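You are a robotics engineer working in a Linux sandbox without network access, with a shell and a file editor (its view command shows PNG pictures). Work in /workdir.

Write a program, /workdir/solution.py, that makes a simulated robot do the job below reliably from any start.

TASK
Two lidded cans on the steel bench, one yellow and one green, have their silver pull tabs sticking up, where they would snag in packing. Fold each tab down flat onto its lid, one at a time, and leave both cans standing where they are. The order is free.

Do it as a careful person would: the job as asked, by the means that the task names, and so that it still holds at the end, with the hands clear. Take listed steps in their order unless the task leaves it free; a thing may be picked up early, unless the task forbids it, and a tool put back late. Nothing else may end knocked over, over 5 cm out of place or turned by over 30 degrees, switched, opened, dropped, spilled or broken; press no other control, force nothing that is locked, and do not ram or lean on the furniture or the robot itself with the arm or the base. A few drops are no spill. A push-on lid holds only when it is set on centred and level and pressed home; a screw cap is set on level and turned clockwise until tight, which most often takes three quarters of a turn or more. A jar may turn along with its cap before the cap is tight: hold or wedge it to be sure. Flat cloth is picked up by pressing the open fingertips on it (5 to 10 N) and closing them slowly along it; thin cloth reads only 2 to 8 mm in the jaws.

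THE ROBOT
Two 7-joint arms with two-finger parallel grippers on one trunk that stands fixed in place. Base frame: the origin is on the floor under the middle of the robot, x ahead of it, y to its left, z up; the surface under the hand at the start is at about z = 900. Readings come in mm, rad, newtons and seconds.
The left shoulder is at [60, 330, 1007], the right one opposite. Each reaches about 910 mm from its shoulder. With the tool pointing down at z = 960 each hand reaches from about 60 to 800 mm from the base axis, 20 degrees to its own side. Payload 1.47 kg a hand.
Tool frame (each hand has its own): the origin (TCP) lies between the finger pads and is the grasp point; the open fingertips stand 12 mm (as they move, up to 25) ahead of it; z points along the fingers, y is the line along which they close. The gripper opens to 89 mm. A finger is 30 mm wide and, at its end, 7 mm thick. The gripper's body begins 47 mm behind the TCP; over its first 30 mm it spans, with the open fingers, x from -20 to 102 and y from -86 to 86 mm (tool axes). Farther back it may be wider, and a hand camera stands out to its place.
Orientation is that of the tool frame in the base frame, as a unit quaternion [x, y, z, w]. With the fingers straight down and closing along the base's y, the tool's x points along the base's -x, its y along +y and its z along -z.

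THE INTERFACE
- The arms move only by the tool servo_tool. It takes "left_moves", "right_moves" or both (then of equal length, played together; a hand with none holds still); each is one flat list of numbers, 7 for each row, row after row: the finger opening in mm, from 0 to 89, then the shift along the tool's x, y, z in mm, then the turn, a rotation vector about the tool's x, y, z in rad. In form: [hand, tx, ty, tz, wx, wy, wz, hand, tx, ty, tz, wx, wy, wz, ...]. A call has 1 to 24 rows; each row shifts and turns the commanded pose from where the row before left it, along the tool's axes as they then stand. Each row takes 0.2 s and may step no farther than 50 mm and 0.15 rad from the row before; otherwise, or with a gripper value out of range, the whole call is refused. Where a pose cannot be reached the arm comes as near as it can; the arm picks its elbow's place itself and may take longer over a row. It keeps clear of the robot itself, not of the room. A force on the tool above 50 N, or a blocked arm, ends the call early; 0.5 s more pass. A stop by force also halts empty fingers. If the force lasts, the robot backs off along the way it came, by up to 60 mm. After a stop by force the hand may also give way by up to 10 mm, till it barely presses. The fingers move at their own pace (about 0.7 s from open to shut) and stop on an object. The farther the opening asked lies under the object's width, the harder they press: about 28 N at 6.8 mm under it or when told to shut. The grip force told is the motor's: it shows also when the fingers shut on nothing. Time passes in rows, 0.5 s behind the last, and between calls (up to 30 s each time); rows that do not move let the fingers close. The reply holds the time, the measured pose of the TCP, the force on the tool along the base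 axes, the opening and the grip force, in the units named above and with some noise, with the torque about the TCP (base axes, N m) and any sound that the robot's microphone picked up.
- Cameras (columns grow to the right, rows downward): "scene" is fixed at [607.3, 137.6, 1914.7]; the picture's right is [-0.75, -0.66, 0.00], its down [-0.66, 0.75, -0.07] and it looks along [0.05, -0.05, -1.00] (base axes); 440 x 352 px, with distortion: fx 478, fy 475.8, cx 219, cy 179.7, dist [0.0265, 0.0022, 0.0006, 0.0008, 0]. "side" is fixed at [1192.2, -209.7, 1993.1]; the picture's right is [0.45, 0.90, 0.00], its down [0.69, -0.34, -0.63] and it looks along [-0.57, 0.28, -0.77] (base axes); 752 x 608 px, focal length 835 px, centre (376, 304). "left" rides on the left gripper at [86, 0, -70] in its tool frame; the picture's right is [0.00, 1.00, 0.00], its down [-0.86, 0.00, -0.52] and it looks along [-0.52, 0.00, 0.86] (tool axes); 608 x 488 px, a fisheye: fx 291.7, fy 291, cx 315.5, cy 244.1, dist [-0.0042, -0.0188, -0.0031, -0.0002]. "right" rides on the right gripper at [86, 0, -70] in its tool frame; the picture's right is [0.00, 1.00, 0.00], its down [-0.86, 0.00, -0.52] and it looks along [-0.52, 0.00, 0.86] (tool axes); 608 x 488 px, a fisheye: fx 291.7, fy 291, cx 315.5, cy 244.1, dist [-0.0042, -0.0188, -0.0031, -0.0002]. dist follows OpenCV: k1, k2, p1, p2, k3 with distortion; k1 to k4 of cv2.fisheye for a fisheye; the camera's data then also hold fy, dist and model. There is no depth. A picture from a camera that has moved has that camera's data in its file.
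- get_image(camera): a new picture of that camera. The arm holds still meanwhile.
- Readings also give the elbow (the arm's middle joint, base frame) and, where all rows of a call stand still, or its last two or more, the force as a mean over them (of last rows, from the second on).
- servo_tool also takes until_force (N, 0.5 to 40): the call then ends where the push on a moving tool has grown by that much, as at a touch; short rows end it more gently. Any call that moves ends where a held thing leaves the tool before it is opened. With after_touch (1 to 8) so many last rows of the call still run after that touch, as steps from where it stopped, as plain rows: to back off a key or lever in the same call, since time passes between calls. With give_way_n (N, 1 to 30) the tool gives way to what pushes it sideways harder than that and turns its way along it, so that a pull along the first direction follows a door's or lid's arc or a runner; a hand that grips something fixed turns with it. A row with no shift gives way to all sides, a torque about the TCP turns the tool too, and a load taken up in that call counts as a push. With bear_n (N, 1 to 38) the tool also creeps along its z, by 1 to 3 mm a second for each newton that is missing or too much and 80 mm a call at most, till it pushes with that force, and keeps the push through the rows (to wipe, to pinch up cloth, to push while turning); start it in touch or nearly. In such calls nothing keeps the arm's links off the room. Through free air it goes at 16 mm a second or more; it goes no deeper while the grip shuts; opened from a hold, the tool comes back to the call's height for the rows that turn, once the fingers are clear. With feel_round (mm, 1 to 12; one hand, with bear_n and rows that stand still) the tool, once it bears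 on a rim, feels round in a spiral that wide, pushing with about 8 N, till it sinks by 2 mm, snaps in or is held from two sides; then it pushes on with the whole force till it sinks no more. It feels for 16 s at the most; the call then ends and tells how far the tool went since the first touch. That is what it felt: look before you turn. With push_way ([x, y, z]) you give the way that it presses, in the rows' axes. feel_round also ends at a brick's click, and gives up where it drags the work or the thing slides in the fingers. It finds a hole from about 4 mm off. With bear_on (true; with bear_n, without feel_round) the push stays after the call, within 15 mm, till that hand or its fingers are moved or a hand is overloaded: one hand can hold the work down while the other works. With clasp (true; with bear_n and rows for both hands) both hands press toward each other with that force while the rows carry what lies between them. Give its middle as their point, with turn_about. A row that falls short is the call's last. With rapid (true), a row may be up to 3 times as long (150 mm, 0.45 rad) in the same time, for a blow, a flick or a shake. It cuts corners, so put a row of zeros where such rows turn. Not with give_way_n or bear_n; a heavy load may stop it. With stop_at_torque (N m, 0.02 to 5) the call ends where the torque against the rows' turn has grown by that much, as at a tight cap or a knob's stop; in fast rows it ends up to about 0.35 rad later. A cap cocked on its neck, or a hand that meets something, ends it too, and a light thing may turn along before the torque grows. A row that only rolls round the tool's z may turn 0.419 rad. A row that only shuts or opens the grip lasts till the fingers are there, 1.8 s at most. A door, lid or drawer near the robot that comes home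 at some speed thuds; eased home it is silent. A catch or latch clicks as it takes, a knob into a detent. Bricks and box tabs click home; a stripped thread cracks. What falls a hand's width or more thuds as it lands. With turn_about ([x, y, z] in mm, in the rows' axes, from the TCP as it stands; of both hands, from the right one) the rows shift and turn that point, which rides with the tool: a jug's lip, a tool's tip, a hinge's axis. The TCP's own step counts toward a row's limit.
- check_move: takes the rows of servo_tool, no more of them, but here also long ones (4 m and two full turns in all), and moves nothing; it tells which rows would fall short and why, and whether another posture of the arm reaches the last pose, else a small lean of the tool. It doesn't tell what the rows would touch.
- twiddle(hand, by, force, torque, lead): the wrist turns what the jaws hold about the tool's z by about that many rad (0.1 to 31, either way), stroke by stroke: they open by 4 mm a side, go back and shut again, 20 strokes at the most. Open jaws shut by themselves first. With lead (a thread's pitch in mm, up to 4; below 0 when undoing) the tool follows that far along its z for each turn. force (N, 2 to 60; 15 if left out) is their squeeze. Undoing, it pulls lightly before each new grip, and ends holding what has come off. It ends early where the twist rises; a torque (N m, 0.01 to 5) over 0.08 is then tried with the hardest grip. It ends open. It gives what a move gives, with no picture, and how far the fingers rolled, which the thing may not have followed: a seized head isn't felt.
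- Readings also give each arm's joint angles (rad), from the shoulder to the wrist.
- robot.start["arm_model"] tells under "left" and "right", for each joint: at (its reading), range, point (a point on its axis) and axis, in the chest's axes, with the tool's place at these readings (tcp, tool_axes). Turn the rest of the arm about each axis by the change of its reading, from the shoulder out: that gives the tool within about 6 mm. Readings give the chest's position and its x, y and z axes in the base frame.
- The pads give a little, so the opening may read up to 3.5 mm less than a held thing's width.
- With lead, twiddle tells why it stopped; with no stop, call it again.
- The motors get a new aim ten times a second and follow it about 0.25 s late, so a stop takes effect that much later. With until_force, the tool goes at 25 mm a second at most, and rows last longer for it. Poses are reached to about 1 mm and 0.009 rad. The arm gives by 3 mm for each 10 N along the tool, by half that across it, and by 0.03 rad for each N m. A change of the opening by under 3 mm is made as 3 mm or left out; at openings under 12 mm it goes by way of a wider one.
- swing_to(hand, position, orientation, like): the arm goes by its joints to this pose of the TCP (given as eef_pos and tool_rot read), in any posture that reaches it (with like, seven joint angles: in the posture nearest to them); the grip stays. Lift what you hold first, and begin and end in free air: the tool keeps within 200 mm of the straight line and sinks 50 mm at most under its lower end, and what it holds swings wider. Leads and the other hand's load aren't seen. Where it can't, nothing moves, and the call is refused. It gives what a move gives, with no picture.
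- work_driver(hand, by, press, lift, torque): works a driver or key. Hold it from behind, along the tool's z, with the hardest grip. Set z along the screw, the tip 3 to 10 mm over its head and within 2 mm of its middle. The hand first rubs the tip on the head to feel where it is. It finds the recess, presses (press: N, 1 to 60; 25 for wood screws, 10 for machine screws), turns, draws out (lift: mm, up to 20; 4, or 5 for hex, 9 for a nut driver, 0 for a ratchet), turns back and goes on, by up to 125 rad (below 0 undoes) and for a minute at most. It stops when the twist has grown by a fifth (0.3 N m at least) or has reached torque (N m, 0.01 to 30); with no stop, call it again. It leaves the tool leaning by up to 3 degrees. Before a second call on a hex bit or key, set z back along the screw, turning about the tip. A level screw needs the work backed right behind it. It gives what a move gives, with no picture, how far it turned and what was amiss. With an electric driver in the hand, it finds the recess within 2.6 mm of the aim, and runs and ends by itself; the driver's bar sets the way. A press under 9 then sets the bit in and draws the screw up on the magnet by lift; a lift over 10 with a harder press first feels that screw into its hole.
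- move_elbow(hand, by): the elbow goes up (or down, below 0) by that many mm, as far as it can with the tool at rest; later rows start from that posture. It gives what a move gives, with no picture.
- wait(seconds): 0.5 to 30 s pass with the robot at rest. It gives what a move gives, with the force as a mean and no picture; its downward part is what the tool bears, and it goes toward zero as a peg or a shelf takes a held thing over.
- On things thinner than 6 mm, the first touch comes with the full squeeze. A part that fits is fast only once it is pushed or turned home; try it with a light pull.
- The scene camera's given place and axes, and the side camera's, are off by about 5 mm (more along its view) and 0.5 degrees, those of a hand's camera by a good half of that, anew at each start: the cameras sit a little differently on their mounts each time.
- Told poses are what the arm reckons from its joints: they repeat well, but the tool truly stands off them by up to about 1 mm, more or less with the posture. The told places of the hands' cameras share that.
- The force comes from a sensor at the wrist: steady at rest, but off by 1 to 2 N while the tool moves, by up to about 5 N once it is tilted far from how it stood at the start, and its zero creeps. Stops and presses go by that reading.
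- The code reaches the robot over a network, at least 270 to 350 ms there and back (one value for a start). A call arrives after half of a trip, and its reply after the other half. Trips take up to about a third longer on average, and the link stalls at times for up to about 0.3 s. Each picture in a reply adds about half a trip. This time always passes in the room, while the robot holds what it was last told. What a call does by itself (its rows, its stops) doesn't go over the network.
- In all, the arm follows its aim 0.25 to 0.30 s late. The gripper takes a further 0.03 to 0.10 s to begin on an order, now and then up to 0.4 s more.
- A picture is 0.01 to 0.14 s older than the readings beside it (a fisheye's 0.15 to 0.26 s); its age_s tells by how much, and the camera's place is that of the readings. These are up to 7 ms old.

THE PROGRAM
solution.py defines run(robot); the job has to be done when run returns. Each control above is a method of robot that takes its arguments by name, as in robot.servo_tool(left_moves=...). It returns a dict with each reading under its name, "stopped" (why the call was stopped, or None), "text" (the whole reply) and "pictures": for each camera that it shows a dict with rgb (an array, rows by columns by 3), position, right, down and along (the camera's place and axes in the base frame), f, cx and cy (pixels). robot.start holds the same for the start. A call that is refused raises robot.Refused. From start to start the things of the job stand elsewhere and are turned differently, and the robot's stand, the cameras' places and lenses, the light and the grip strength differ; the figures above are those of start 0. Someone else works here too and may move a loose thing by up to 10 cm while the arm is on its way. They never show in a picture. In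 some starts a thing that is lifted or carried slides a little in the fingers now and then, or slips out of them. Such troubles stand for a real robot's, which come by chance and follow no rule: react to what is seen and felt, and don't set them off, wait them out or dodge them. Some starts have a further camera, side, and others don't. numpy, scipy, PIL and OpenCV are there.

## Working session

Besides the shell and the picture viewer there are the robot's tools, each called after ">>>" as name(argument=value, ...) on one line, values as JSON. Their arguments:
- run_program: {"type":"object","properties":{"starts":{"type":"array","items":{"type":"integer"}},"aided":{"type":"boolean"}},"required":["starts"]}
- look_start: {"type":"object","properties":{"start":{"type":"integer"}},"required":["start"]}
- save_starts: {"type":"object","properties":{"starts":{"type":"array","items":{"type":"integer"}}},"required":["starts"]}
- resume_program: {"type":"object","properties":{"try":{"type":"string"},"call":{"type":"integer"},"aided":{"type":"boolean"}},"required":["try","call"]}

Start 0 reads:
time_s: 0.0
left_eef_pos: [345.5, 184.4, 1206.2]
left_tool_rot: [0.0, 1.0, 0.0, 0.0]
left_ft_force: [0.0, 0.0, 0.0]
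left_wrist_torque: [0.0, 0.0, 0.0]
left_gripper_width: 88.7
left_finger_force: 0.1
left_joint angles: [1.714, -0.668, -0.679, 1.714, -0.431, 1.946, -2.159]
left_elbow: [113.9, 472.8, 1262.0]
right_eef_pos: [383.1, -80.2, 1209.5]
right_tool_rot: [0.0, 1.0, 0.0, -0.001]
right_ft_force: [0.0, 0.0, 0.0]
right_wrist_torque: [0.0, 0.0, 0.0]
right_gripper_width: 88.7
right_finger_force: 0.1
right_joint angles: [0.574, -0.124, 0.073, 1.47, 0.01, 1.798, -2.492]
right_elbow: [71.0, -318.1, 1304.1]
chest position: [0.1, 0.2, 1007.0]
chest axes: [[1.0, 0.0002, 0.0], [-0.0002, 1.0, 0.0], [0.0, 0.0, 1.0]]
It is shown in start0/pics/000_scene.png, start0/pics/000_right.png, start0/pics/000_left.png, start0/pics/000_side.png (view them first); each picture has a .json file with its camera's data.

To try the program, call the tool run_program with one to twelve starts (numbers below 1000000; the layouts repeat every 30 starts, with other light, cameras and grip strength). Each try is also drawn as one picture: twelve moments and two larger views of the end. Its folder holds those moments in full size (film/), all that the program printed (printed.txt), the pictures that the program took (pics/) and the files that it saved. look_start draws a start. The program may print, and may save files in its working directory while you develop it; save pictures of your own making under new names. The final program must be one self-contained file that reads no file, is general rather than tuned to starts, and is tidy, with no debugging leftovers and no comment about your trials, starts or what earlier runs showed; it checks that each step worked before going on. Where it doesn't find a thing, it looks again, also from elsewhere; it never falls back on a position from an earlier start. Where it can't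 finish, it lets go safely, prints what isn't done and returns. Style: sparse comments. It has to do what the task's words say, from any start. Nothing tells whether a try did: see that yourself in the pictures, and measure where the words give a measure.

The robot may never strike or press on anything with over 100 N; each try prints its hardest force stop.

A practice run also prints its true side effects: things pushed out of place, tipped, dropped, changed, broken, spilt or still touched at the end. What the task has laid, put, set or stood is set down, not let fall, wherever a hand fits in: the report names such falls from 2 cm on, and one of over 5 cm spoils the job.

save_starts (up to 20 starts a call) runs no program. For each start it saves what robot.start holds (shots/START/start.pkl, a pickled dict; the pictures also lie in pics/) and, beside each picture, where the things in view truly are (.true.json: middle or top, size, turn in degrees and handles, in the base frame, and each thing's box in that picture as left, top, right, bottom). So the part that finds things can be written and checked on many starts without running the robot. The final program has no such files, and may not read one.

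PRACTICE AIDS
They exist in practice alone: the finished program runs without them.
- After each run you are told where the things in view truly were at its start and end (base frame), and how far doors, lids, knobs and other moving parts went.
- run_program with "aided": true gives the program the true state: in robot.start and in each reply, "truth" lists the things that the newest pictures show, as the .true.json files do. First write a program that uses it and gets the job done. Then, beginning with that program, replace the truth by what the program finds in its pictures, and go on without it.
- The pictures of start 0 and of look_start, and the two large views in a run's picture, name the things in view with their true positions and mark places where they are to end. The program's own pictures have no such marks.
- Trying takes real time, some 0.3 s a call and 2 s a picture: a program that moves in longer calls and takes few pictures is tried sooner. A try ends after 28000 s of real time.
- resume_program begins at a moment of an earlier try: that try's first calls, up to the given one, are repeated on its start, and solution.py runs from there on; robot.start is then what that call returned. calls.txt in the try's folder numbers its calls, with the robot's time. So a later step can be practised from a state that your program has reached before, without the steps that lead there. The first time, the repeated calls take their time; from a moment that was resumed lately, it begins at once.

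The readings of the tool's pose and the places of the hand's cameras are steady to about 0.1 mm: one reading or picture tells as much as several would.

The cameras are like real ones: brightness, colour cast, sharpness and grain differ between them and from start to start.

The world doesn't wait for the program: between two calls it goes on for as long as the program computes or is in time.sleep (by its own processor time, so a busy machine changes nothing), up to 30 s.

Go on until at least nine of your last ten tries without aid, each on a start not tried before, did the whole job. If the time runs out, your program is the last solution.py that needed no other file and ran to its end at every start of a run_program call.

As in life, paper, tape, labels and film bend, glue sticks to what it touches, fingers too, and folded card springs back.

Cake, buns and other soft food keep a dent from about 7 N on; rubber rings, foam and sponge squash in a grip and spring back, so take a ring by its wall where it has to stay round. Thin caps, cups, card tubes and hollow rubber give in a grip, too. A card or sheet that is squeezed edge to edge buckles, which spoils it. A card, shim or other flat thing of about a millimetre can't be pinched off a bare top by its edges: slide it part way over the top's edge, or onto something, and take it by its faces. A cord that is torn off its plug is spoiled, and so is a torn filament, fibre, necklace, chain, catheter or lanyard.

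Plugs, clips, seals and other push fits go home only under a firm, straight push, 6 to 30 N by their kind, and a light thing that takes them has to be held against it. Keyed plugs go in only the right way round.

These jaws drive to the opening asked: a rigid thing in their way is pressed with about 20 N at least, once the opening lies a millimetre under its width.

```bash
cd /workdir && ls -laR . | head -50 && cat start0/pics/*.json && nproc && free -g && python3 -c "import cv2, scipy, numpy; print(cv2.__version__, scipy.__version__, numpy.__version__)"
```

```text
.:
total 16
drwxr-xr-x  4 agent agent 4096 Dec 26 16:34 .
drwxr-xr-x 22 root  root  4096 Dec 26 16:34 ..
drwxr-xr-x  2 agent agent 4096 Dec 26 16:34 pics
drwxr-xr-x  3 agent agent 4096 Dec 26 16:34 start0

./pics:
total 8
drwxr-xr-x 2 agent agent 4096 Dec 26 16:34 .
drwxr-xr-x 4 agent agent 4096 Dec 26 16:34 ..

./start0:
total 12
drwxr-xr-x 3 agent agent 4096 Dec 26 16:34 .
drwxr-xr-x 4 agent agent 4096 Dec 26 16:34 ..
drwxr-xr-x 2 agent agent 4096 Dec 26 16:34 pics

./start0/pics:
total 1692
drwxr-xr-x 2 agent agent   4096 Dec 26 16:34 .
drwxr-xr-x 3 agent agent   4096 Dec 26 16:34 ..
-rw-r--r-- 1 agent agent    264 Jan  1  1970 000_left.json
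-rw-r--r-- 1 agent agent 407512 Jan  1  1970 000_left.png
-rw-r--r-- 1 agent agent    268 Jan  1  1970 000_right.json
-rw-r--r-- 1 agent agent 406528 Jan  1  1970 000_right.png
-rw-r--r-- 1 agent agent    274 Jan  1  1970 000_scene.json
-rw-r--r-- 1 agent agent 236336 Jan  1  1970 000_scene.png
-rw-r--r-- 1 agent agent    197 Jan  1  1970 000_side.json
-rw-r--r-- 1 agent agent 651199 Jan  1  1970 000_side.png
{"position": [259.2, 184.4, 1276.7], "right": [-0.0, 1.0, 0.0001], "down": [0.8565, 0.0, 0.516], "along": [0.516, 0.0001, -0.8565], "f": 291.7, "cx": 315.5, "cy": 244.1, "fy": 291.0, "dist": [-0.0042, -0.0188, -0.0031, -0.0002], "model": "fisheye", "age_s": 0.166}{"position": [296.6, -80.9, 1278.9], "right": [0.0001, 1.0, -0.0], "down": [0.8571, -0.0, 0.5151], "along": [0.5151, -0.0002, -0.8571], "f": 291.7, "cx": 315.5, "cy": 244.1, "fy": 291.0, "dist": [-0.0042, -0.0188, -0.0031, -0.0002], "model": "fisheye", "age_s": 0.185}{"position": [607.3, 137.6, 1914.7], "right": [-0.7536, -0.6573, 0.0], "down": [-0.6556, 0.7516, -0.0729], "along": [0.0479, -0.0549, -0.9973], "f": 478.0, "cx": 219.0, "cy": 179.7, "fy": 475.8, "dist": [0.0265, 0.0022, 0.0006, 0.0008, 0], "model": "radial", "age_s": 0.104}{"position": [1192.2, -209.7, 1993.1], "right": [0.4452, 0.8955, 0.0], "down": [0.6934, -0.3447, -0.6327], "along": [-0.5665, 0.2816, -0.7744], "f": 835.2, "cx": 376.0, "cy": 304.0, "age_s": 0.123}2
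               total        used        free      shared  buff/cache   available
Mem:               3           0           3           0           0           3
Swap:              0           0           0
4.12.0 1.16.1 2.3.5
```

View /workdir/start0/pics/000_scene.png

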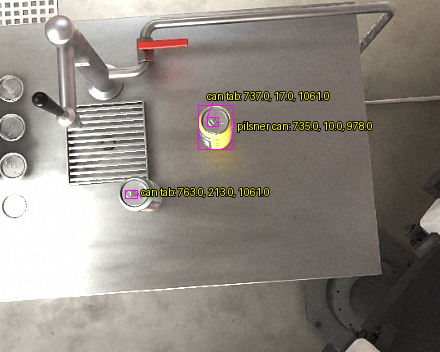

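View /workdir/start0/pics/000_right.png

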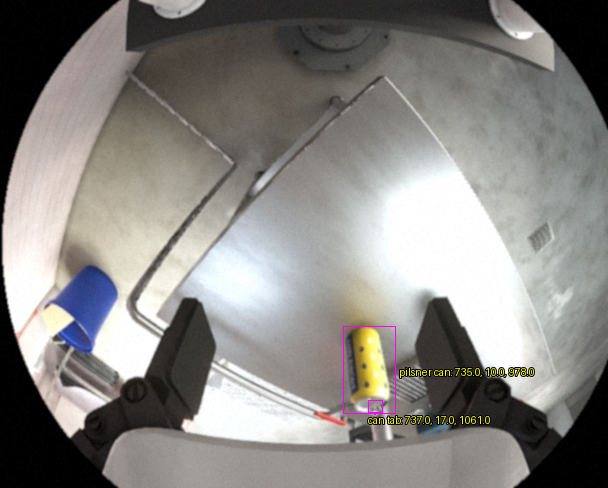

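View /workdir/start0/pics/000_left.png

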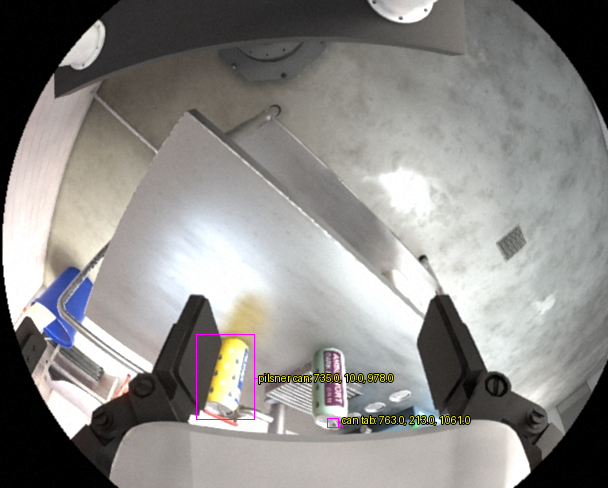

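View /workdir/start0/pics/000_side.png

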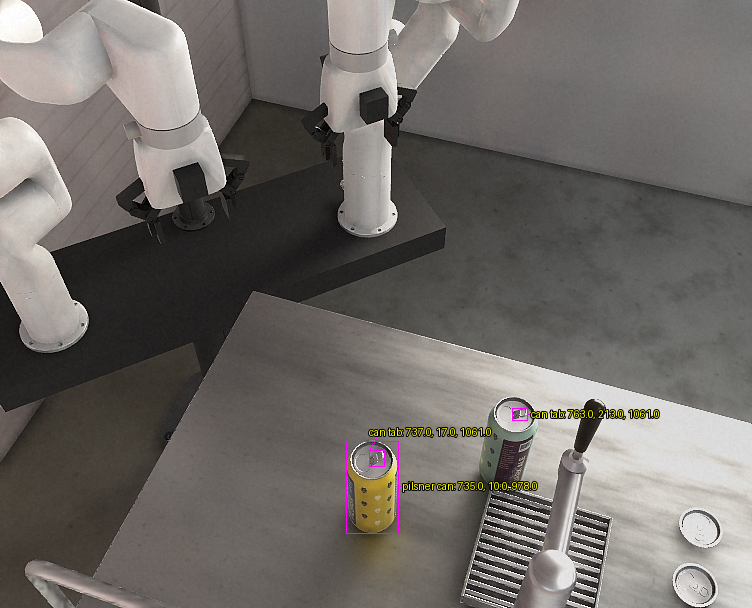

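>>> save_starts(starts=[0,1,2,3,4,5,6,7,8,9,10,11,12,13,14,15,16,17,18,19])

```text
shots/0: start.pkl, pics/000_scene.true.json, pics/000_right.true.json, pics/000_left.true.json, pics/000_side.true.json
shots/1: start.pkl, pics/000_scene.true.json, pics/000_right.true.json, pics/000_left.true.json, pics/000_side.true.json
shots/2: start.pkl, pics/000_scene.true.json, pics/000_right.true.json, pics/000_left.true.json, pics/000_side.true.json
shots/3: start.pkl, pics/000_scene.true.json, pics/000_right.true.json, pics/000_left.true.json, pics/000_side.true.json
shots/4: start.pkl, pics/000_scene.true.json, pics/000_right.true.json, pics/000_left.true.json, pics/000_side.true.json
shots/5: start.pkl, pics/000_scene.true.json, pics/000_right.true.json, pics/000_left.true.json, pics/000_side.true.json
shots/6: start.pkl, pics/000_scene.true.json, pics/000_right.true.json, pics/000_left.true.json, pics/000_side.true.json
shots/7: start.pkl, pics/000_scene.true.json, pics/000_right.true.json, pics/000_left.true.json, pics/000_side.true.json
shots/8: start.pkl, pics/000_scene.true.json, pics/000_right.true.json, pics/000_left.true.json, pics/000_side.true.json
shots/9: start.pkl, pics/000_scene.true.json, pics/000_right.true.json, pics/000_left.true.json, pics/000_side.true.json
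shots/10: start.pkl, pics/000_scene.true.json, pics/000_right.true.json, pics/000_left.true.json, pics/000_side.true.json
shots/11: start.pkl, pics/000_scene.true.json, pics/000_right.true.json, pics/000_left.true.json, pics/000_side.true.json
shots/12: start.pkl, pics/000_scene.true.json, pics/000_right.true.json, pics/000_left.true.json, pics/000_side.true.json
shots/13: start.pkl, pics/000_scene.true.json, pics/000_right.true.json, pics/000_left.true.json, pics/000_side.true.json
shots/14: start.pkl, pics/000_scene.true.json, pics/000_right.true.json, pics/000_left.true.json, pics/000_side.true.json
shots/15: start.pkl, pics/000_scene.true.json, pics/000_right.true.json, pics/000_left.true.json, pics/000_side.true.json
shots/16: start.pkl, pics/000_scene.true.json, pics/000_right.true.json, pics/000_left.true.json, pics/000_side.true.json
shots/17: start.pkl, pics/000_scene.true.json, pics/000_right.true.json, pics/000_left.true.json, pics/000_side.true.json
shots/18: start.pkl, pics/000_scene.true.json, pics/000_right.true.json, pics/000_left.true.json, pics/000_side.true.json
shots/19: start.pkl, pics/000_scene.true.json, pics/000_right.true.json, pics/000_left.true.json, pics/000_side.true.json
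```

```bash
cd /workdir && ls -R shots/0 && for f in shots/0/pics/*.true.json; do echo $f; cat $f; echo; done; python3 -c "
import pickle
d=pickle.load(open('shots/0/start.pkl','rb'))
for k,v in d.items():
    if k=='pictures':
        for c,p in v.items():
            print(c,{kk:(vv if kk!='rgb' else vv.shape) for kk,vv in p.items()})
    else: print(k,repr(v))
"
```

```text
shots/0:
pics
start.pkl

shots/0/pics:
000_left.json
000_left.png
000_left.true.json
000_right.json
000_right.png
000_right.true.json
000_scene.json
000_scene.png
000_scene.true.json
000_side.json
000_side.png
000_side.true.json
shots/0/pics/000_left.true.json
{"time_s": 0.0, "things": [{"name": "can tab", "centre": [737.0, 17.0, 1061.0], "handles": [[739.0, 23.0, 1065.0]], "moves": "turns", "axis": [0.97, -0.24, 0.0], "pivot": [735.0, 10.0, 1053.0], "now": 40.0, "shut_open": [0.0, 85.0]}, {"name": "can tab", "centre": [763.0, 213.0, 1061.0], "handles": [[767.0, 218.0, 1065.0]], "moves": "turns", "axis": [0.8, -0.6, 0.0], "pivot": [759.0, 207.0, 1053.0], "now": 40.0, "shut_open": [0.0, 85.0], "box": [327, 418, 338, 427]}, {"name": "pilsner can", "centre": [735.0, 10.0, 978.0], "size": [66.0, 66.0, 157.0], "yaw": -14.0, "tilt": 0, "foot_top_z": [900.0, 1057.0], "box": [196, 334, 254, 419]}]}
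shots/0/pics/000_right.true.json
{"time_s": 0.0, "things": [{"name": "can tab", "centre": [737.0, 17.0, 1061.0], "handles": [[739.0, 23.0, 1065.0]], "moves": "turns", "axis": [0.97, -0.24, 0.0], "pivot": [735.0, 10.0, 1053.0], "now": 40.0, "shut_open": [0.0, 85.0], "box": [368, 400, 382, 412]}, {"name": "can tab", "centre": [763.0, 213.0, 1061.0], "handles": [[767.0, 218.0, 1065.0]], "moves": "turns", "axis": [0.8, -0.6, 0.0], "pivot": [759.0, 207.0, 1053.0], "now": 40.0, "shut_open": [0.0, 85.0]}, {"name": "pilsner can", "centre": [735.0, 10.0, 978.0], "size": [66.0, 66.0, 157.0], "yaw": -14.0, "tilt": 0, "foot_top_z": [900.0, 1057.0], "box": [343, 326, 395, 413]}]}
shots/0/pics/000_scene.true.json
{"time_s": 0.0, "things": [{"name": "can tab", "centre": [737.0, 17.0, 1061.0], "handles": [[739.0, 23.0, 1065.0]], "moves": "turns", "axis": [0.97, -0.24, 0.0], "pivot": [735.0, 10.0, 1053.0], "now": 40.0, "shut_open": [0.0, 85.0], "box": [207, 117, 218, 126]}, {"name": "can tab", "centre": [763.0, 213.0, 1061.0], "handles": [[767.0, 218.0, 1065.0]], "moves": "turns", "axis": [0.8, -0.6, 0.0], "pivot": [759.0, 207.0, 1053.0], "now": 40.0, "shut_open": [0.0, 85.0], "box": [125, 190, 137, 198]}, {"name": "pilsner can", "centre": [735.0, 10.0, 978.0], "size": [66.0, 66.0, 157.0], "yaw": -14.0, "tilt": 0, "foot_top_z": [900.0, 1057.0], "box": [198, 105, 233, 149]}]}
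shots/0/pics/000_side.true.json
{"time_s": 0.0, "things": [{"name": "can tab", "centre": [737.0, 17.0, 1061.0], "handles": [[739.0, 23.0, 1065.0]], "moves": "turns", "axis": [0.97, -0.24, 0.0], "pivot": [735.0, 10.0, 1053.0], "now": 40.0, "shut_open": [0.0, 85.0], "box": [369, 450, 384, 466]}, {"name": "can tab", "centre": [763.0, 213.0, 1061.0], "handles": [[767.0, 218.0, 1065.0]], "moves": "turns", "axis": [0.8, -0.6, 0.0], "pivot": [759.0, 207.0, 1053.0], "now": 40.0, "shut_open": [0.0, 85.0], "box": [512, 408, 527, 420]}, {"name": "pilsner can", "centre": [735.0, 10.0, 978.0], "size": [66.0, 66.0, 157.0], "yaw": -14.0, "tilt": 0, "foot_top_z": [900.0, 1057.0], "box": [346, 441, 398, 533]}]}
stopped None
text 'time_s: 0.0\nleft_eef_pos: [345.5, 184.4, 1206.2]\nleft_tool_rot: [0.0, 1.0, 0.0, 0.0]\nleft_ft_force: [0.0, 0.0, 0.0]\nleft_wrist_torque: [0.0, 0.0, 0.0]\nleft_gripper_width: 88.7\nleft_finger_force: 0.1\nleft_joint angles: [1.714, -0.668, -0.679, 1.714, -0.431, 1.946, -2.159]\nleft_elbow: [113.9, 472.8, 1262.0]\nright_eef_pos: [383.1, -80.2, 1209.5]\nright_tool_rot: [0.0, 1.0, 0.0, -0.001]\nright_ft_force: [0.0, 0.0, 0.0]\nright_wrist_torque: [0.0, 0.0, 0.0]\nright_gripper_width: 88.7\nright_finger_force: 0.1\nright_joint angles: [0.574, -0.124, 0.073, 1.47, 0.01, 1.798, -2.492]\nright_elbow: [71.0, -318.1, 1304.1]\nchest position: [0.1, 0.2, 1007.0]\nchest axes: [[1.0, 0.0002, 0.0], [-0.0002, 1.0, 0.0], [0.0, 0.0, 1.0]]'
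time_s 0.0
left_eef_pos [345.5, 184.4, 1206.2]
left_tool_rot [0.0, 1.0, 0.0, 0.0]
left_ft_force [0.0, 0.0, 0.0]
left_wrist_torque [0.0, 0.0, 0.0]
left_gripper_width 88.7
left_finger_force 0.1
left_joint angles [1.714, -0.668, -0.679, 1.714, -0.431, 1.946, -2.159]
left_elbow [113.9, 472.8, 1262.0]
right_eef_pos [383.1, -80.2, 1209.5]
right_tool_rot [0.0, 1.0, 0.0, -0.001]
right_ft_force [0.0, 0.0, 0.0]
right_wrist_torque [0.0, 0.0, 0.0]
right_gripper_width 88.7
right_finger_force 0.1
right_joint angles [0.574, -0.124, 0.073, 1.47, 0.01, 1.798, -2.492]
right_elbow [71.0, -318.1, 1304.1]
chest position [0.1, 0.2, 1007.0]
chest axes [[1.0, 0.0002, 0.0], [-0.0002, 1.0, 0.0], [0.0, 0.0, 1.0]]
scene {'position': array([ 607.3,  137.6, 1914.7]), 'right': array([-0.7536, -0.6573,  0.    ]), 'down': array([-0.6556,  0.7516, -0.0729]), 'along': array([ 0.0479, -0.0549, -0.9973]), 'f': 478.0, 'cx': 219.0, 'cy': 179.7, 'fy': 475.8, 'dist': array([0.0265, 0.0022, 0.0006, 0.0008, 0.    ]), 'model': 'radial', 'age_s': 0.104, 'rgb': (352, 440, 3)}
right {'position': array([ 296.6,  -80.9, 1278.9]), 'right': array([ 1.e-04,  1.e+00, -0.e+00]), 'down': array([ 0.8571, -0.    ,  0.5151]), 'along': array([ 5.151e-01, -2.000e-04, -8.571e-01]), 'f': 291.7, 'cx': 315.5, 'cy': 244.1, 'fy': 291.0, 'dist': array([-0.0042, -0.0188, -0.0031, -0.0002]), 'model': 'fisheye', 'age_s': 0.185, 'rgb': (488, 608, 3)}
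left {'position': array([ 259.2,  184.4, 1276.7]), 'right': array([-0.e+00,  1.e+00,  1.e-04]), 'down': array([0.8565, 0.    , 0.516 ]), 'along': array([ 5.160e-01,  1.000e-04, -8.565e-01]), 'f': 291.7, 'cx': 315.5, 'cy': 244.1, 'fy': 291.0, 'dist': array([-0.0042, -0.0188, -0.0031, -0.0002]), 'model': 'fisheye', 'age_s': 0.166, 'rgb': (488, 608, 3)}
side {'position': array([1192.2, -209.7, 1993.1]), 'right': array([0.4452, 0.8955, 0.    ]), 'down': array([ 0.6934, -0.3447, -0.6327]), 'along': array([-0.5665,  0.2816, -0.7744]), 'f': 835.2, 'cx': 376.0, 'cy': 304.0, 'age_s': 0.123, 'rgb': (608, 752, 3)}
arm_model {'left': {'at': [1.71322, -0.66846, -0.67858, 1.71339, -0.4311, 1.94569, -2.1588], 'range': [[-3.05433, 3.05433], [-2.02458, 2.05949], [-3.05433, 3.05433], [-0.05236, 3.15905], [-3.05433, 3.05433], [-1.65806, 3.10669], [-3.05433, 3.05433]], 'point': [[60.0, 330.0, 0.0], [60.0, 330.0, 0.0], [85.8, 509.7, 229.9], [113.8, 473.3, 255.3], [303.4, 247.6, 446.2], [303.4, 247.6, 446.2], [345.6, 184.4, 349.1]], 'axis': [[0.0, 0.0, -1.0], [0.9899, -0.142, 0.0], [-0.088, -0.6135, -0.7848], [0.8405, 0.3771, -0.389], [-0.5166, 0.774, -0.366], [0.8318, 0.5551, -0.0002], [0.0002, 0.0, 1.0]], 'slides': [False, False, False, False, False, False, False], 'tcp': [345.6, 184.4, 199.3], 'tool_axes': [[-1.0, -0.0005, 0.0002], [-0.0005, 1.0, 0.0], [-0.0002, 0.0, -1.0]]}, 'right': {'at': [0.57439, -0.12409, 0.07365, 1.46939, 0.00995, 1.79699, -2.49198], 'range': [[-3.05433, 3.05433], [-2.02458, 2.05949], [-3.05433, 3.05433], [-0.05236, 3.15905], [-3.05433, 3.05433], [-1.65806, 3.10669], [-3.05433, 3.05433]], 'point': [[60.0, -330.0, 0.0], [60.0, -330.0, 0.0], [29.5, -349.7, 290.7], [71.1, -318.2, 297.2], [322.7, -126.2, 449.3], [322.7, -126.2, 449.3], [383.1, -80.3, 352.2]], 'axis': [[0.0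, 0.0, 1.0], [-0.5433, 0.8395, 0.0], [-0.104, -0.0673, 0.9923], [-0.6031, 0.7976, -0.0091], [0.7762, 0.5895, 0.2234], [-0.6049, 0.7963, 0.0005], [-0.0011, -0.0002, -1.0]], 'slides': [False, False, False, False, False, False, False], 'tcp': [382.9, -80.3, 202.4], 'tool_axes': [[-1.0, -0.0001, 0.0011], [-0.0001, 1.0, -0.0002], [-0.0011, -0.0002, -1.0]]}}
```

>>> save_starts(starts=[20,21,22,23,24,25,26,27,28,29])

```text
shots/20: start.pkl, pics/000_scene.true.json, pics/000_right.true.json, pics/000_left.true.json, pics/000_side.true.json
shots/21: start.pkl, pics/000_scene.true.json, pics/000_right.true.json, pics/000_left.true.json, pics/000_side.true.json
shots/22: start.pkl, pics/000_scene.true.json, pics/000_right.true.json, pics/000_left.true.json, pics/000_side.true.json
shots/23: start.pkl, pics/000_scene.true.json, pics/000_right.true.json, pics/000_left.true.json, pics/000_side.true.json
shots/24: start.pkl, pics/000_scene.true.json, pics/000_right.true.json, pics/000_left.true.json, pics/000_side.true.json
shots/25: start.pkl, pics/000_scene.true.json, pics/000_right.true.json, pics/000_left.true.json, pics/000_side.true.json
shots/26: start.pkl, pics/000_scene.true.json, pics/000_right.true.json, pics/000_left.true.json, pics/000_side.true.json
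shots/27: start.pkl, pics/000_scene.true.json, pics/000_right.true.json, pics/000_left.true.json, pics/000_side.true.json
shots/28: start.pkl, pics/000_scene.true.json, pics/000_right.true.json, pics/000_left.true.json, pics/000_side.true.json
shots/29: start.pkl, pics/000_scene.true.json, pics/000_right.true.json, pics/000_left.true.json, pics/000_side.true.json
```

```bash
cd /workdir && cat > summ.py <<'E'
import json,glob,pickle,numpy as np,sys,os
for s in sorted(int(x) for x in os.listdir('shots')):
    d=pickle.load(open(f'shots/{s}/start.pkl','rb'))
    things={}
    for f in glob.glob(f'shots/{s}/pics/*.true.json'):
        for t in json.load(open(f))['things']:
            things[(t['name'],tuple(t['centre']))]=t
    print(s,list(d['pictures']),d['left_eef_pos'],d['right_eef_pos'],d['pictures']['scene']['position'],d['pictures']['scene']['rgb'].shape)
    for k,t in things.items():
        if 'pivot' in t: print('    tab',t['pivot'],'h',np.array(t['handles'][0])-t['pivot'],t['axis'],t['now'],t['shut_open'])
        else: print('    ',t['name'],t['centre'],t.get('size'),t.get('yaw'),t.get('foot_top_z'))
E
python3 summ.py
```

```text
0 ['scene', 'right', 'left', 'side'] [345.5, 184.4, 1206.2] [383.1, -80.2, 1209.5] [ 607.3  137.6 1914.7] (352, 440, 3)
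    tab [735.0, 10.0, 1053.0] h [ 4. 13. 12.] [0.97, -0.24, 0.0] 40.0 [0.0, 85.0]
    tab [759.0, 207.0, 1053.0] h [ 8. 11. 12.] [0.8, -0.6, 0.0] 40.0 [0.0, 85.0]
     pilsner can [735.0, 10.0, 978.0] [66.0, 66.0, 157.0] -14.0 [900.0, 1057.0]
1 ['scene', 'right', 'left', 'side'] [345.5, 183.8, 1219.1] [291.0, -133.7, 1290.7] [ 681.5  -61.9 1832.3] (352, 440, 3)
    tab [611.0, -52.0, 1053.0] h [11. -8. 12.] [-0.55, -0.84, 0.0] 40.0 [0.0, 85.0]
    tab [602.0, 121.0, 1053.0] h [13.  1. 12.] [0.05, -1.0, 0.0] 40.0 [0.0, 85.0]
     dark ale can [602.0, 121.0, 978.0] [66.0, 66.0, 157.0] -157.0 [900.0, 1057.0]
     pilsner can [611.0, -52.0, 978.0] [66.0, 66.0, 157.0] -123.0 [900.0, 1057.0]
2 ['scene', 'right', 'left', 'side'] [298.0, 118.8, 1287.2] [300.7, -111.4, 1296.0] [ 633.3  -59.  1872.1] (352, 440, 3)
    tab [648.0, -99.0, 1053.0] h [ -7. -11.  12.] [-0.85, 0.53, 0.0] 40.0 [0.0, 85.0]
    tab [689.0, 72.0, 1053.0] h [-8. 10. 12.] [0.76, 0.65, 0.0] 40.0 [0.0, 85.0]
3 ['scene', 'right', 'left', 'side'] [357.1, 160.2, 1202.4] [282.2, -152.3, 1303.3] [ 490.6  -71.4 1886.7] (352, 440, 3)
    tab [639.0, -72.0, 1053.0] h [11. -7. 12.] [-0.57, -0.82, 0.0] 40.0 [0.0, 85.0]
    tab [605.0, 61.0, 1053.0] h [13.  2. 12.] [0.15, -0.99, 0.0] 40.0 [0.0, 85.0]
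     dark ale can [605.0, 61.0, 978.0] [66.0, 66.0, 157.0] -151.0 [900.0, 1057.0]
     pilsner can [639.0, -72.0, 978.0] [66.0, 66.0, 157.0] -125.0 [900.0, 1057.0]
4 ['scene', 'right', 'left', 'side'] [321.3, 223.3, 1287.7] [367.0, -136.2, 1237.0] [ 345.    97.2 1872.8] (352, 440, 3)
    tab [626.0, -33.0, 1053.0] h [-5. 12. 12.] [0.9, 0.43, 0.0] 40.0 [0.0, 85.0]
    tab [588.0, 158.0, 1053.0] h [12. -5. 12.] [-0.44, -0.9, 0.0] 40.0 [0.0, 85.0]
     pilsner can [626.0, -33.0, 978.0] [66.0, 66.0, 157.0] 25.0 [900.0, 1057.0]
     dark ale can [588.0, 158.0, 978.0] [66.0, 66.0, 157.0] 174.0 [900.0, 1057.0]
5 ['scene', 'right', 'left', 'side'] [341.3, 192.2, 1274.7] [378.4, -572.6, 1214.2] [ 390.1  -24.7 2119.8] (352, 440, 3)
    tab [697.0, -60.0, 1053.0] h [13. -1. 12.] [-0.05, -1.0, 0.0] 40.0 [0.0, 85.0]
    tab [716.0, 190.0, 1053.0] h [ 9. 10. 12.] [0.74, -0.67, 0.0] 40.0 [0.0, 85.0]
6 ['scene', 'right', 'left', 'side'] [299.3, 114.5, 1280.6] [367.7, -586.5, 1200.0] [  88.2 -188.7 2021.6] (352, 440, 3)
    tab [537.0, -90.0, 1053.0] h [-11.  -7.  12.] [-0.54, 0.84, 0.0] 40.0 [0.0, 85.0]
    tab [468.0, 137.0, 1053.0] h [ 0. 13. 12.] [1.0, -0.02, 0.0] 40.0 [0.0, 85.0]
     dark ale can [468.0, 137.0, 978.0] [66.0, 66.0, 157.0] -71.0 [900.0, 1057.0]
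     pilsner can [537.0, -90.0, 978.0] [66.0, 66.0, 157.0] 123.0 [900.0, 1057.0]
7 ['scene', 'right', 'left', 'side'] [377.2, 106.5, 1215.2] [338.3, -196.7, 1238.1] [ 534.2  140.3 1845.7] (352, 440, 3)
    tab [542.0, -167.0, 1053.0] h [ -4. -12.  12.] [-0.96, 0.28, 0.0] 40.0 [0.0, 85.0]
    tab [650.0, -18.0, 1053.0] h [ -6. -11.  12.] [-0.9, 0.45, 0.0] 40.0 [0.0, 85.0]
     pilsner can [542.0, -167.0, 978.0] [66.0, 66.0, 157.0] 164.0 [900.0, 1057.0]
     dark ale can [650.0, -18.0, 978.0] [66.0, 66.0, 157.0] 84.0 [900.0, 1057.0]
8 ['scene', 'right', 'left', 'side'] [352.1, 173.2, 1218.9] [367.9, -134.7, 1232.2] [ 635.1  108.3 1908.4] (352, 440, 3)
    tab [584.0, -59.0, 1053.0] h [-11.  -7.  12.] [-0.48, 0.87, 0.0] 40.0 [0.0, 85.0]
    tab [723.0, 91.0, 1053.0] h [10. -9. 12.] [-0.68, -0.73, 0.0] 40.0 [0.0, 85.0]
     pilsner can [584.0, -59.0, 978.0] [66.0, 66.0, 157.0] 119.0 [900.0, 1057.0]
9 ['scene', 'right', 'left', 'side'] [358.9, 157.4, 1260.2] [361.3, -593.3, 1213.7] [ 864.  -146.9 2335. ] (352, 440, 3)
    tab [629.0, -71.0, 1053.0] h [  4. -12.  12.] [-0.96, -0.28, 0.0] 40.0 [0.0, 85.0]
    tab [607.0, 140.0, 1053.0] h [ -5. -12.  12.] [-0.94, 0.34, 0.0] 40.0 [0.0, 85.0]
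     dark ale can [607.0, 140.0, 978.0] [66.0, 66.0, 157.0] 90.0 [900.0, 1057.0]
10 ['scene', 'right', 'left', 'side'] [354.4, 164.1, 1243.9] [373.4, -117.8, 1209.2] [ 284.7  -39.2 1828.2] (352, 440, 3)
    tab [595.0, -17.0, 1053.0] h [  5. -12.  12.] [-0.95, -0.32, 0.0] 40.0 [0.0, 85.0]
    tab [611.0, 167.0, 1053.0] h [ -5. -12.  12.] [-0.93, 0.35, 0.0] 40.0 [0.0, 85.0]
     pilsner can [595.0, -17.0, 978.0] [66.0, 66.0, 157.0] -161.0 [900.0, 1057.0]
     dark ale can [611.0, 167.0, 978.0] [66.0, 66.0, 157.0] 89.0 [900.0, 1057.0]
11 ['scene', 'right', 'left', 'side'] [359.7, 153.1, 1233.0] [307.0, -91.7, 1259.4] [ 596.5 -222.  1815.4] (352, 440, 3)
    tab [569.0, -97.0, 1053.0] h [  6. -12.  12.] [-0.9, -0.44, 0.0] 40.0 [0.0, 85.0]
    tab [628.0, 142.0, 1053.0] h [  8. -11.  12.] [-0.8, -0.6, 0.0] 40.0 [0.0, 85.0]
     dark ale can [628.0, 142.0, 978.0] [66.0, 66.0, 157.0] 147.0 [900.0, 1057.0]
     pilsner can [569.0, -97.0, 978.0] [66.0, 66.0, 157.0] -154.0 [900.0, 1057.0]
12 ['scene', 'right', 'left', 'side'] [269.1, 174.2, 1289.4] [306.3, -94.6, 1298.9] [ 588.4  -44.1 1886.4] (352, 440, 3)
    tab [532.0, -54.0, 1053.0] h [13. -3. 12.] [-0.23, -0.97, 0.0] 40.0 [0.0, 85.0]
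    tab [676.0, 146.0, 1053.0] h [ 0. 13. 12.] [1.0, -0.02, 0.0] 40.0 [0.0, 85.0]
     pilsner can [532.0, -54.0, 978.0] [66.0, 66.0, 157.0] -104.0 [900.0, 1057.0]
13 ['scene', 'right', 'left', 'side'] [336.3, 199.1, 1206.6] [309.7, -82.1, 1273.6] [ 498.2  273.2 1877.9] (352, 440, 3)
    tab [718.0, 21.0, 1053.0] h [ -8. -10.  12.] [-0.76, 0.65, 0.0] 40.0 [0.0, 85.0]
    tab [595.0, 192.0, 1053.0] h [12.  3. 12.] [0.28, -0.96, 0.0] 40.0 [0.0, 85.0]
     dark ale can [595.0, 192.0, 978.0] [66.0, 66.0, 157.0] -144.0 [900.0, 1057.0]
14 ['scene', 'right', 'left', 'side'] [373.2, 120.2, 1235.2] [366.6, -137.7, 1198.7] [ 533.5 -104.5 1859. ] (352, 440, 3)
    tab [577.0, -34.0, 1053.0] h [13. -3. 12.] [-0.23, -0.97, 0.0] 40.0 [0.0, 85.0]
    tab [659.0, 47.0, 1053.0] h [-13.   2.  12.] [0.13, 0.99, 0.0] 40.0 [0.0, 85.0]
     pilsner can [577.0, -34.0, 978.0] [66.0, 66.0, 157.0] -103.0 [900.0, 1057.0]
     dark ale can [659.0, 47.0, 978.0] [66.0, 66.0, 157.0] 12.0 [900.0, 1057.0]
15 ['scene', 'right', 'left', 'side'] [293.2, 129.4, 1285.6] [346.0, -183.1, 1204.4] [ 661.3 -151.8 1874. ] (352, 440, 3)
    tab [678.0, -91.0, 1053.0] h [10.  8. 12.] [0.65, -0.76, 0.0] 40.0 [0.0, 85.0]
    tab [568.0, 103.0, 1053.0] h [  5. -12.  12.] [-0.92, -0.39, 0.0] 40.0 [0.0, 85.0]
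     pilsner can [678.0, -91.0, 978.0] [66.0, 66.0, 157.0] -50.0 [900.0, 1057.0]
     dark ale can [568.0, 103.0, 978.0] [66.0, 66.0, 157.0] 133.0 [900.0, 1057.0]
16 ['scene', 'right', 'left', 'side'] [458.6, 65.6, 1198.3] [292.3, -260.9, 1227.2] [ 285.8 -168.3 1869.6] (352, 440, 3)
    tab [457.0, -185.0, 1053.0] h [  3. -13.  12.] [-0.96, -0.28, 0.0] 40.0 [0.0, 85.0]
    tab [603.0, -40.0, 1053.0] h [  5. -13.  12.] [-0.94, -0.34, 0.0] 40.0 [0.0, 85.0]
     dark ale can [603.0, -40.0, 978.0] [66.0, 66.0, 157.0] 130.0 [900.0, 1057.0]
     pilsner can [457.0, -185.0, 978.0] [66.0, 66.0, 157.0] -164.0 [900.0, 1057.0]
17 ['scene', 'right', 'left', 'side'] [372.5, 119.8, 1203.1] [328.5, -212.9, 1209.6] [ 437.8 -155.1 1874.7] (352, 440, 3)
    tab [583.0, -147.0, 1053.0] h [ -7. -11.  12.] [-0.86, 0.52, 0.0] 40.0 [0.0, 85.0]
    tab [632.0, -59.0, 1053.0] h [-4. 12. 12.] [0.95, 0.31, 0.0] 40.0 [0.0, 85.0]
     pilsner can [583.0, -147.0, 978.0] [66.0, 66.0, 157.0] 149.0 [900.0, 1057.0]
     dark ale can [632.0, -59.0, 978.0] [66.0, 66.0, 157.0] -52.0 [900.0, 1057.0]
18 ['scene', 'right', 'left', 'side'] [322.6, 223.0, 1258.9] [407.7, -528.3, 1250.6] [ 403.5 -255.7 2068. ] (352, 440, 3)
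    tab [688.0, 43.0, 1053.0] h [13.  3. 12.] [0.24, -0.97, 0.0] 40.0 [0.0, 85.0]
    tab [559.0, 241.0, 1053.0] h [ 7. 10. 12.] [0.82, -0.58, 0.0] 40.0 [0.0, 85.0]
     dark ale can [559.0, 241.0, 978.0] [66.0, 66.0, 157.0] -105.0 [900.0, 1057.0]
19 ['scene', 'right', 'left', 'side'] [363.4, 145.6, 1256.8] [355.2, -164.3, 1244.1] [ 634.5 -133.6 1844.4] (352, 440, 3)
    tab [636.0, -102.0, 1053.0] h [  3. -13.  12.] [-0.97, -0.23, 0.0] 40.0 [0.0, 85.0]
    tab [585.0, 45.0, 1053.0] h [ -5. -13.  12.] [-0.93, 0.36, 0.0] 40.0 [0.0, 85.0]
     dark ale can [585.0, 45.0, 978.0] [66.0, 66.0, 157.0] 89.0 [900.0, 1057.0]
     pilsner can [636.0, -102.0, 978.0] [66.0, 66.0, 157.0] -166.0 [900.0, 1057.0]
20 ['scene', 'right', 'left', 'side'] [300.0, 112.5, 1260.4] [341.4, -615.3, 1206.6] [ 692.9 -112.1 2041.2] (352, 440, 3)
    tab [643.0, -108.0, 1053.0] h [  7. -11.  12.] [-0.85, -0.53, 0.0] 40.0 [0.0, 85.0]
    tab [691.0, 49.0, 1053.0] h [-2. 13. 12.] [0.99, 0.11, 0.0] 40.0 [0.0, 85.0]
21 ['scene', 'right', 'left', 'side'] [380.7, 91.7, 1176.7] [289.8, -137.6, 1270.8] [ 336.9   -7.8 1870.3] (352, 440, 3)
    tab [468.0, -124.0, 1053.0] h [ -4. -13.  12.] [-0.94, 0.33, 0.0] 40.0 [0.0, 85.0]
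    tab [581.0, 5.0, 1053.0] h [13.  1. 12.] [0.09, -1.0, 0.0] 40.0 [0.0, 85.0]
     dark ale can [581.0, 5.0, 978.0] [66.0, 66.0, 157.0] -155.0 [900.0, 1057.0]
     pilsner can [468.0, -124.0, 978.0] [66.0, 66.0, 157.0] 161.0 [900.0, 1057.0]
22 ['scene', 'right', 'left', 'side'] [256.8, 191.3, 1301.5] [393.8, -551.4, 1206.3] [ 753.4  -36.6 2050.7] (352, 440, 3)
    tab [636.0, -23.0, 1053.0] h [ -8. -11.  12.] [-0.8, 0.59, 0.0] 40.0 [0.0, 85.0]
    tab [629.0, 232.0, 1053.0] h [-10.   8.  12.] [0.62, 0.79, 0.0] 40.0 [0.0, 85.0]
23 ['scene', 'right', 'left', 'side'] [374.1, 116.2, 1206.8] [264.0, -181.9, 1302.1] [ 414.5 -155.5 1869.2] (352, 440, 3)
    tab [518.0, -182.0, 1053.0] h [13.  2. 12.] [0.17, -0.99, 0.0] 40.0 [0.0, 85.0]
    tab [607.0, 33.0, 1053.0] h [-11.   6.  12.] [0.45, 0.89, 0.0] 40.0 [0.0, 85.0]
     dark ale can [607.0, 33.0, 978.0] [66.0, 66.0, 157.0] -7.0 [900.0, 1057.0]
     pilsner can [518.0, -182.0, 978.0] [66.0, 66.0, 157.0] -81.0 [900.0, 1057.0]
24 ['scene', 'right', 'left', 'side'] [320.0, 23.7, 1176.6] [317.0, -229.2, 1244.8] [4.5280e+02 1.3000e+00 1.8601e+03] (352, 440, 3)
    tab [532.0, -235.0, 1053.0] h [ -2. -13.  12.] [-0.99, 0.16, 0.0] 40.0 [0.0, 85.0]
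    tab [522.0, 7.0, 1053.0] h [ -5. -12.  12.] [-0.93, 0.36, 0.0] 40.0 [0.0, 85.0]
     dark ale can [522.0, 7.0, 978.0] [66.0, 66.0, 157.0] 89.0 [900.0, 1057.0]
     pilsner can [532.0, -235.0, 978.0] [66.0, 66.0, 157.0] 171.0 [900.0, 1057.0]
25 ['scene', 'right', 'left', 'side'] [302.8, 101.6, 1256.1] [357.8, -158.9, 1224.4] [ 371.   171.5 1861.1] (352, 440, 3)
    tab [586.0, -153.0, 1053.0] h [ 0. 13. 12.] [1.0, 0.04, 0.0] 40.0 [0.0, 85.0]
    tab [665.0, 64.0, 1053.0] h [13.  2. 12.] [0.15, -0.99, 0.0] 40.0 [0.0, 85.0]
     pilsner can [586.0, -153.0, 978.0] [66.0, 66.0, 157.0] 2.0 [900.0, 1057.0]
26 ['scene', 'right', 'left', 'side'] [353.4, 169.9, 1252.3] [343.1, -188.7, 1272.5] [ 435.5    7.7 1882.3] (352, 440, 3)
    tab [610.0, -124.0, 1053.0] h [10.  8. 12.] [0.64, -0.77, 0.0] 40.0 [0.0, 85.0]
    tab [542.0, 52.0, 1053.0] h [-4. 12. 12.] [0.96, 0.29, 0.0] 40.0 [0.0, 85.0]
     dark ale can [542.0, 52.0, 978.0] [66.0, 66.0, 157.0] -53.0 [900.0, 1057.0]
     pilsner can [610.0, -124.0, 978.0] [66.0, 66.0, 157.0] -50.0 [900.0, 1057.0]
27 ['scene', 'right', 'left', 'side'] [355.9, 163.3, 1261.1] [334.5, -203.2, 1255.6] [ 458.6  -22.5 1896. ] (352, 440, 3)
    tab [622.0, -80.0, 1053.0] h [12.  5. 12.] [0.33, -0.94, 0.0] 40.0 [0.0, 85.0]
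    tab [568.0, 6.0, 1053.0] h [13.  3. 12.] [0.18, -0.98, 0.0] 40.0 [0.0, 85.0]
     dark ale can [568.0, 6.0, 978.0] [66.0, 66.0, 157.0] -150.0 [900.0, 1057.0]
     pilsner can [622.0, -80.0, 978.0] [66.0, 66.0, 157.0] -71.0 [900.0, 1057.0]
28 ['scene', 'right', 'left', 'side'] [350.8, 173.3, 1220.3] [284.5, -146.5, 1275.1] [ 640.9 -111.8 1813.2] (352, 440, 3)
    tab [554.0, -83.0, 1053.0] h [  8. -11.  12.] [-0.8, -0.6, 0.0] 40.0 [0.0, 85.0]
    tab [582.0, 38.0, 1053.0] h [-1. 13. 12.] [1.0, 0.1, 0.0] 40.0 [0.0, 85.0]
     dark ale can [582.0, 38.0, 978.0] [66.0, 66.0, 157.0] -64.0 [900.0, 1057.0]
     pilsner can [554.0, -83.0, 978.0] [66.0, 66.0, 157.0] -143.0 [900.0, 1057.0]
29 ['scene', 'right', 'left', 'side'] [363.3, 145.7, 1210.4] [299.3, -114.7, 1293.4] [ 507.1  -49.9 1878.4] (352, 440, 3)
    tab [638.0, -42.0, 1053.0] h [  5. -13.  12.] [-0.93, -0.37, 0.0] 40.0 [0.0, 85.0]
    tab [640.0, 96.0, 1053.0] h [13.  2. 12.] [0.21, -0.98, 0.0] 40.0 [0.0, 85.0]
     dark ale can [640.0, 96.0, 978.0] [66.0, 66.0, 157.0] -148.0 [900.0, 1057.0]
     pilsner can [638.0, -42.0, 978.0] [66.0, 66.0, 157.0] -159.0 [900.0, 1057.0]
```

```bash
cd /workdir && mkdir -p v && python3 -c "
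import cv2,numpy as np
for g in range(2):
    ims=[]
    for s in range(g*15,g*15+15):
        im=cv2.imread(f'shots/{s}/pics/000_scene.png')
        im=cv2.resize(im,(440,352))
        cv2.putText(im,str(s),(5,25),0,0.9,(0,0,255),2)
        ims.append(im)
    ims.append(np.zeros_like(ims[0]))
    cv2.imwrite(f'v/scene{g}.png',np.vstack([np.hstack(ims[i*4:i*4+4]) for i in range(4)]))
"
```

```text
(no output)
```

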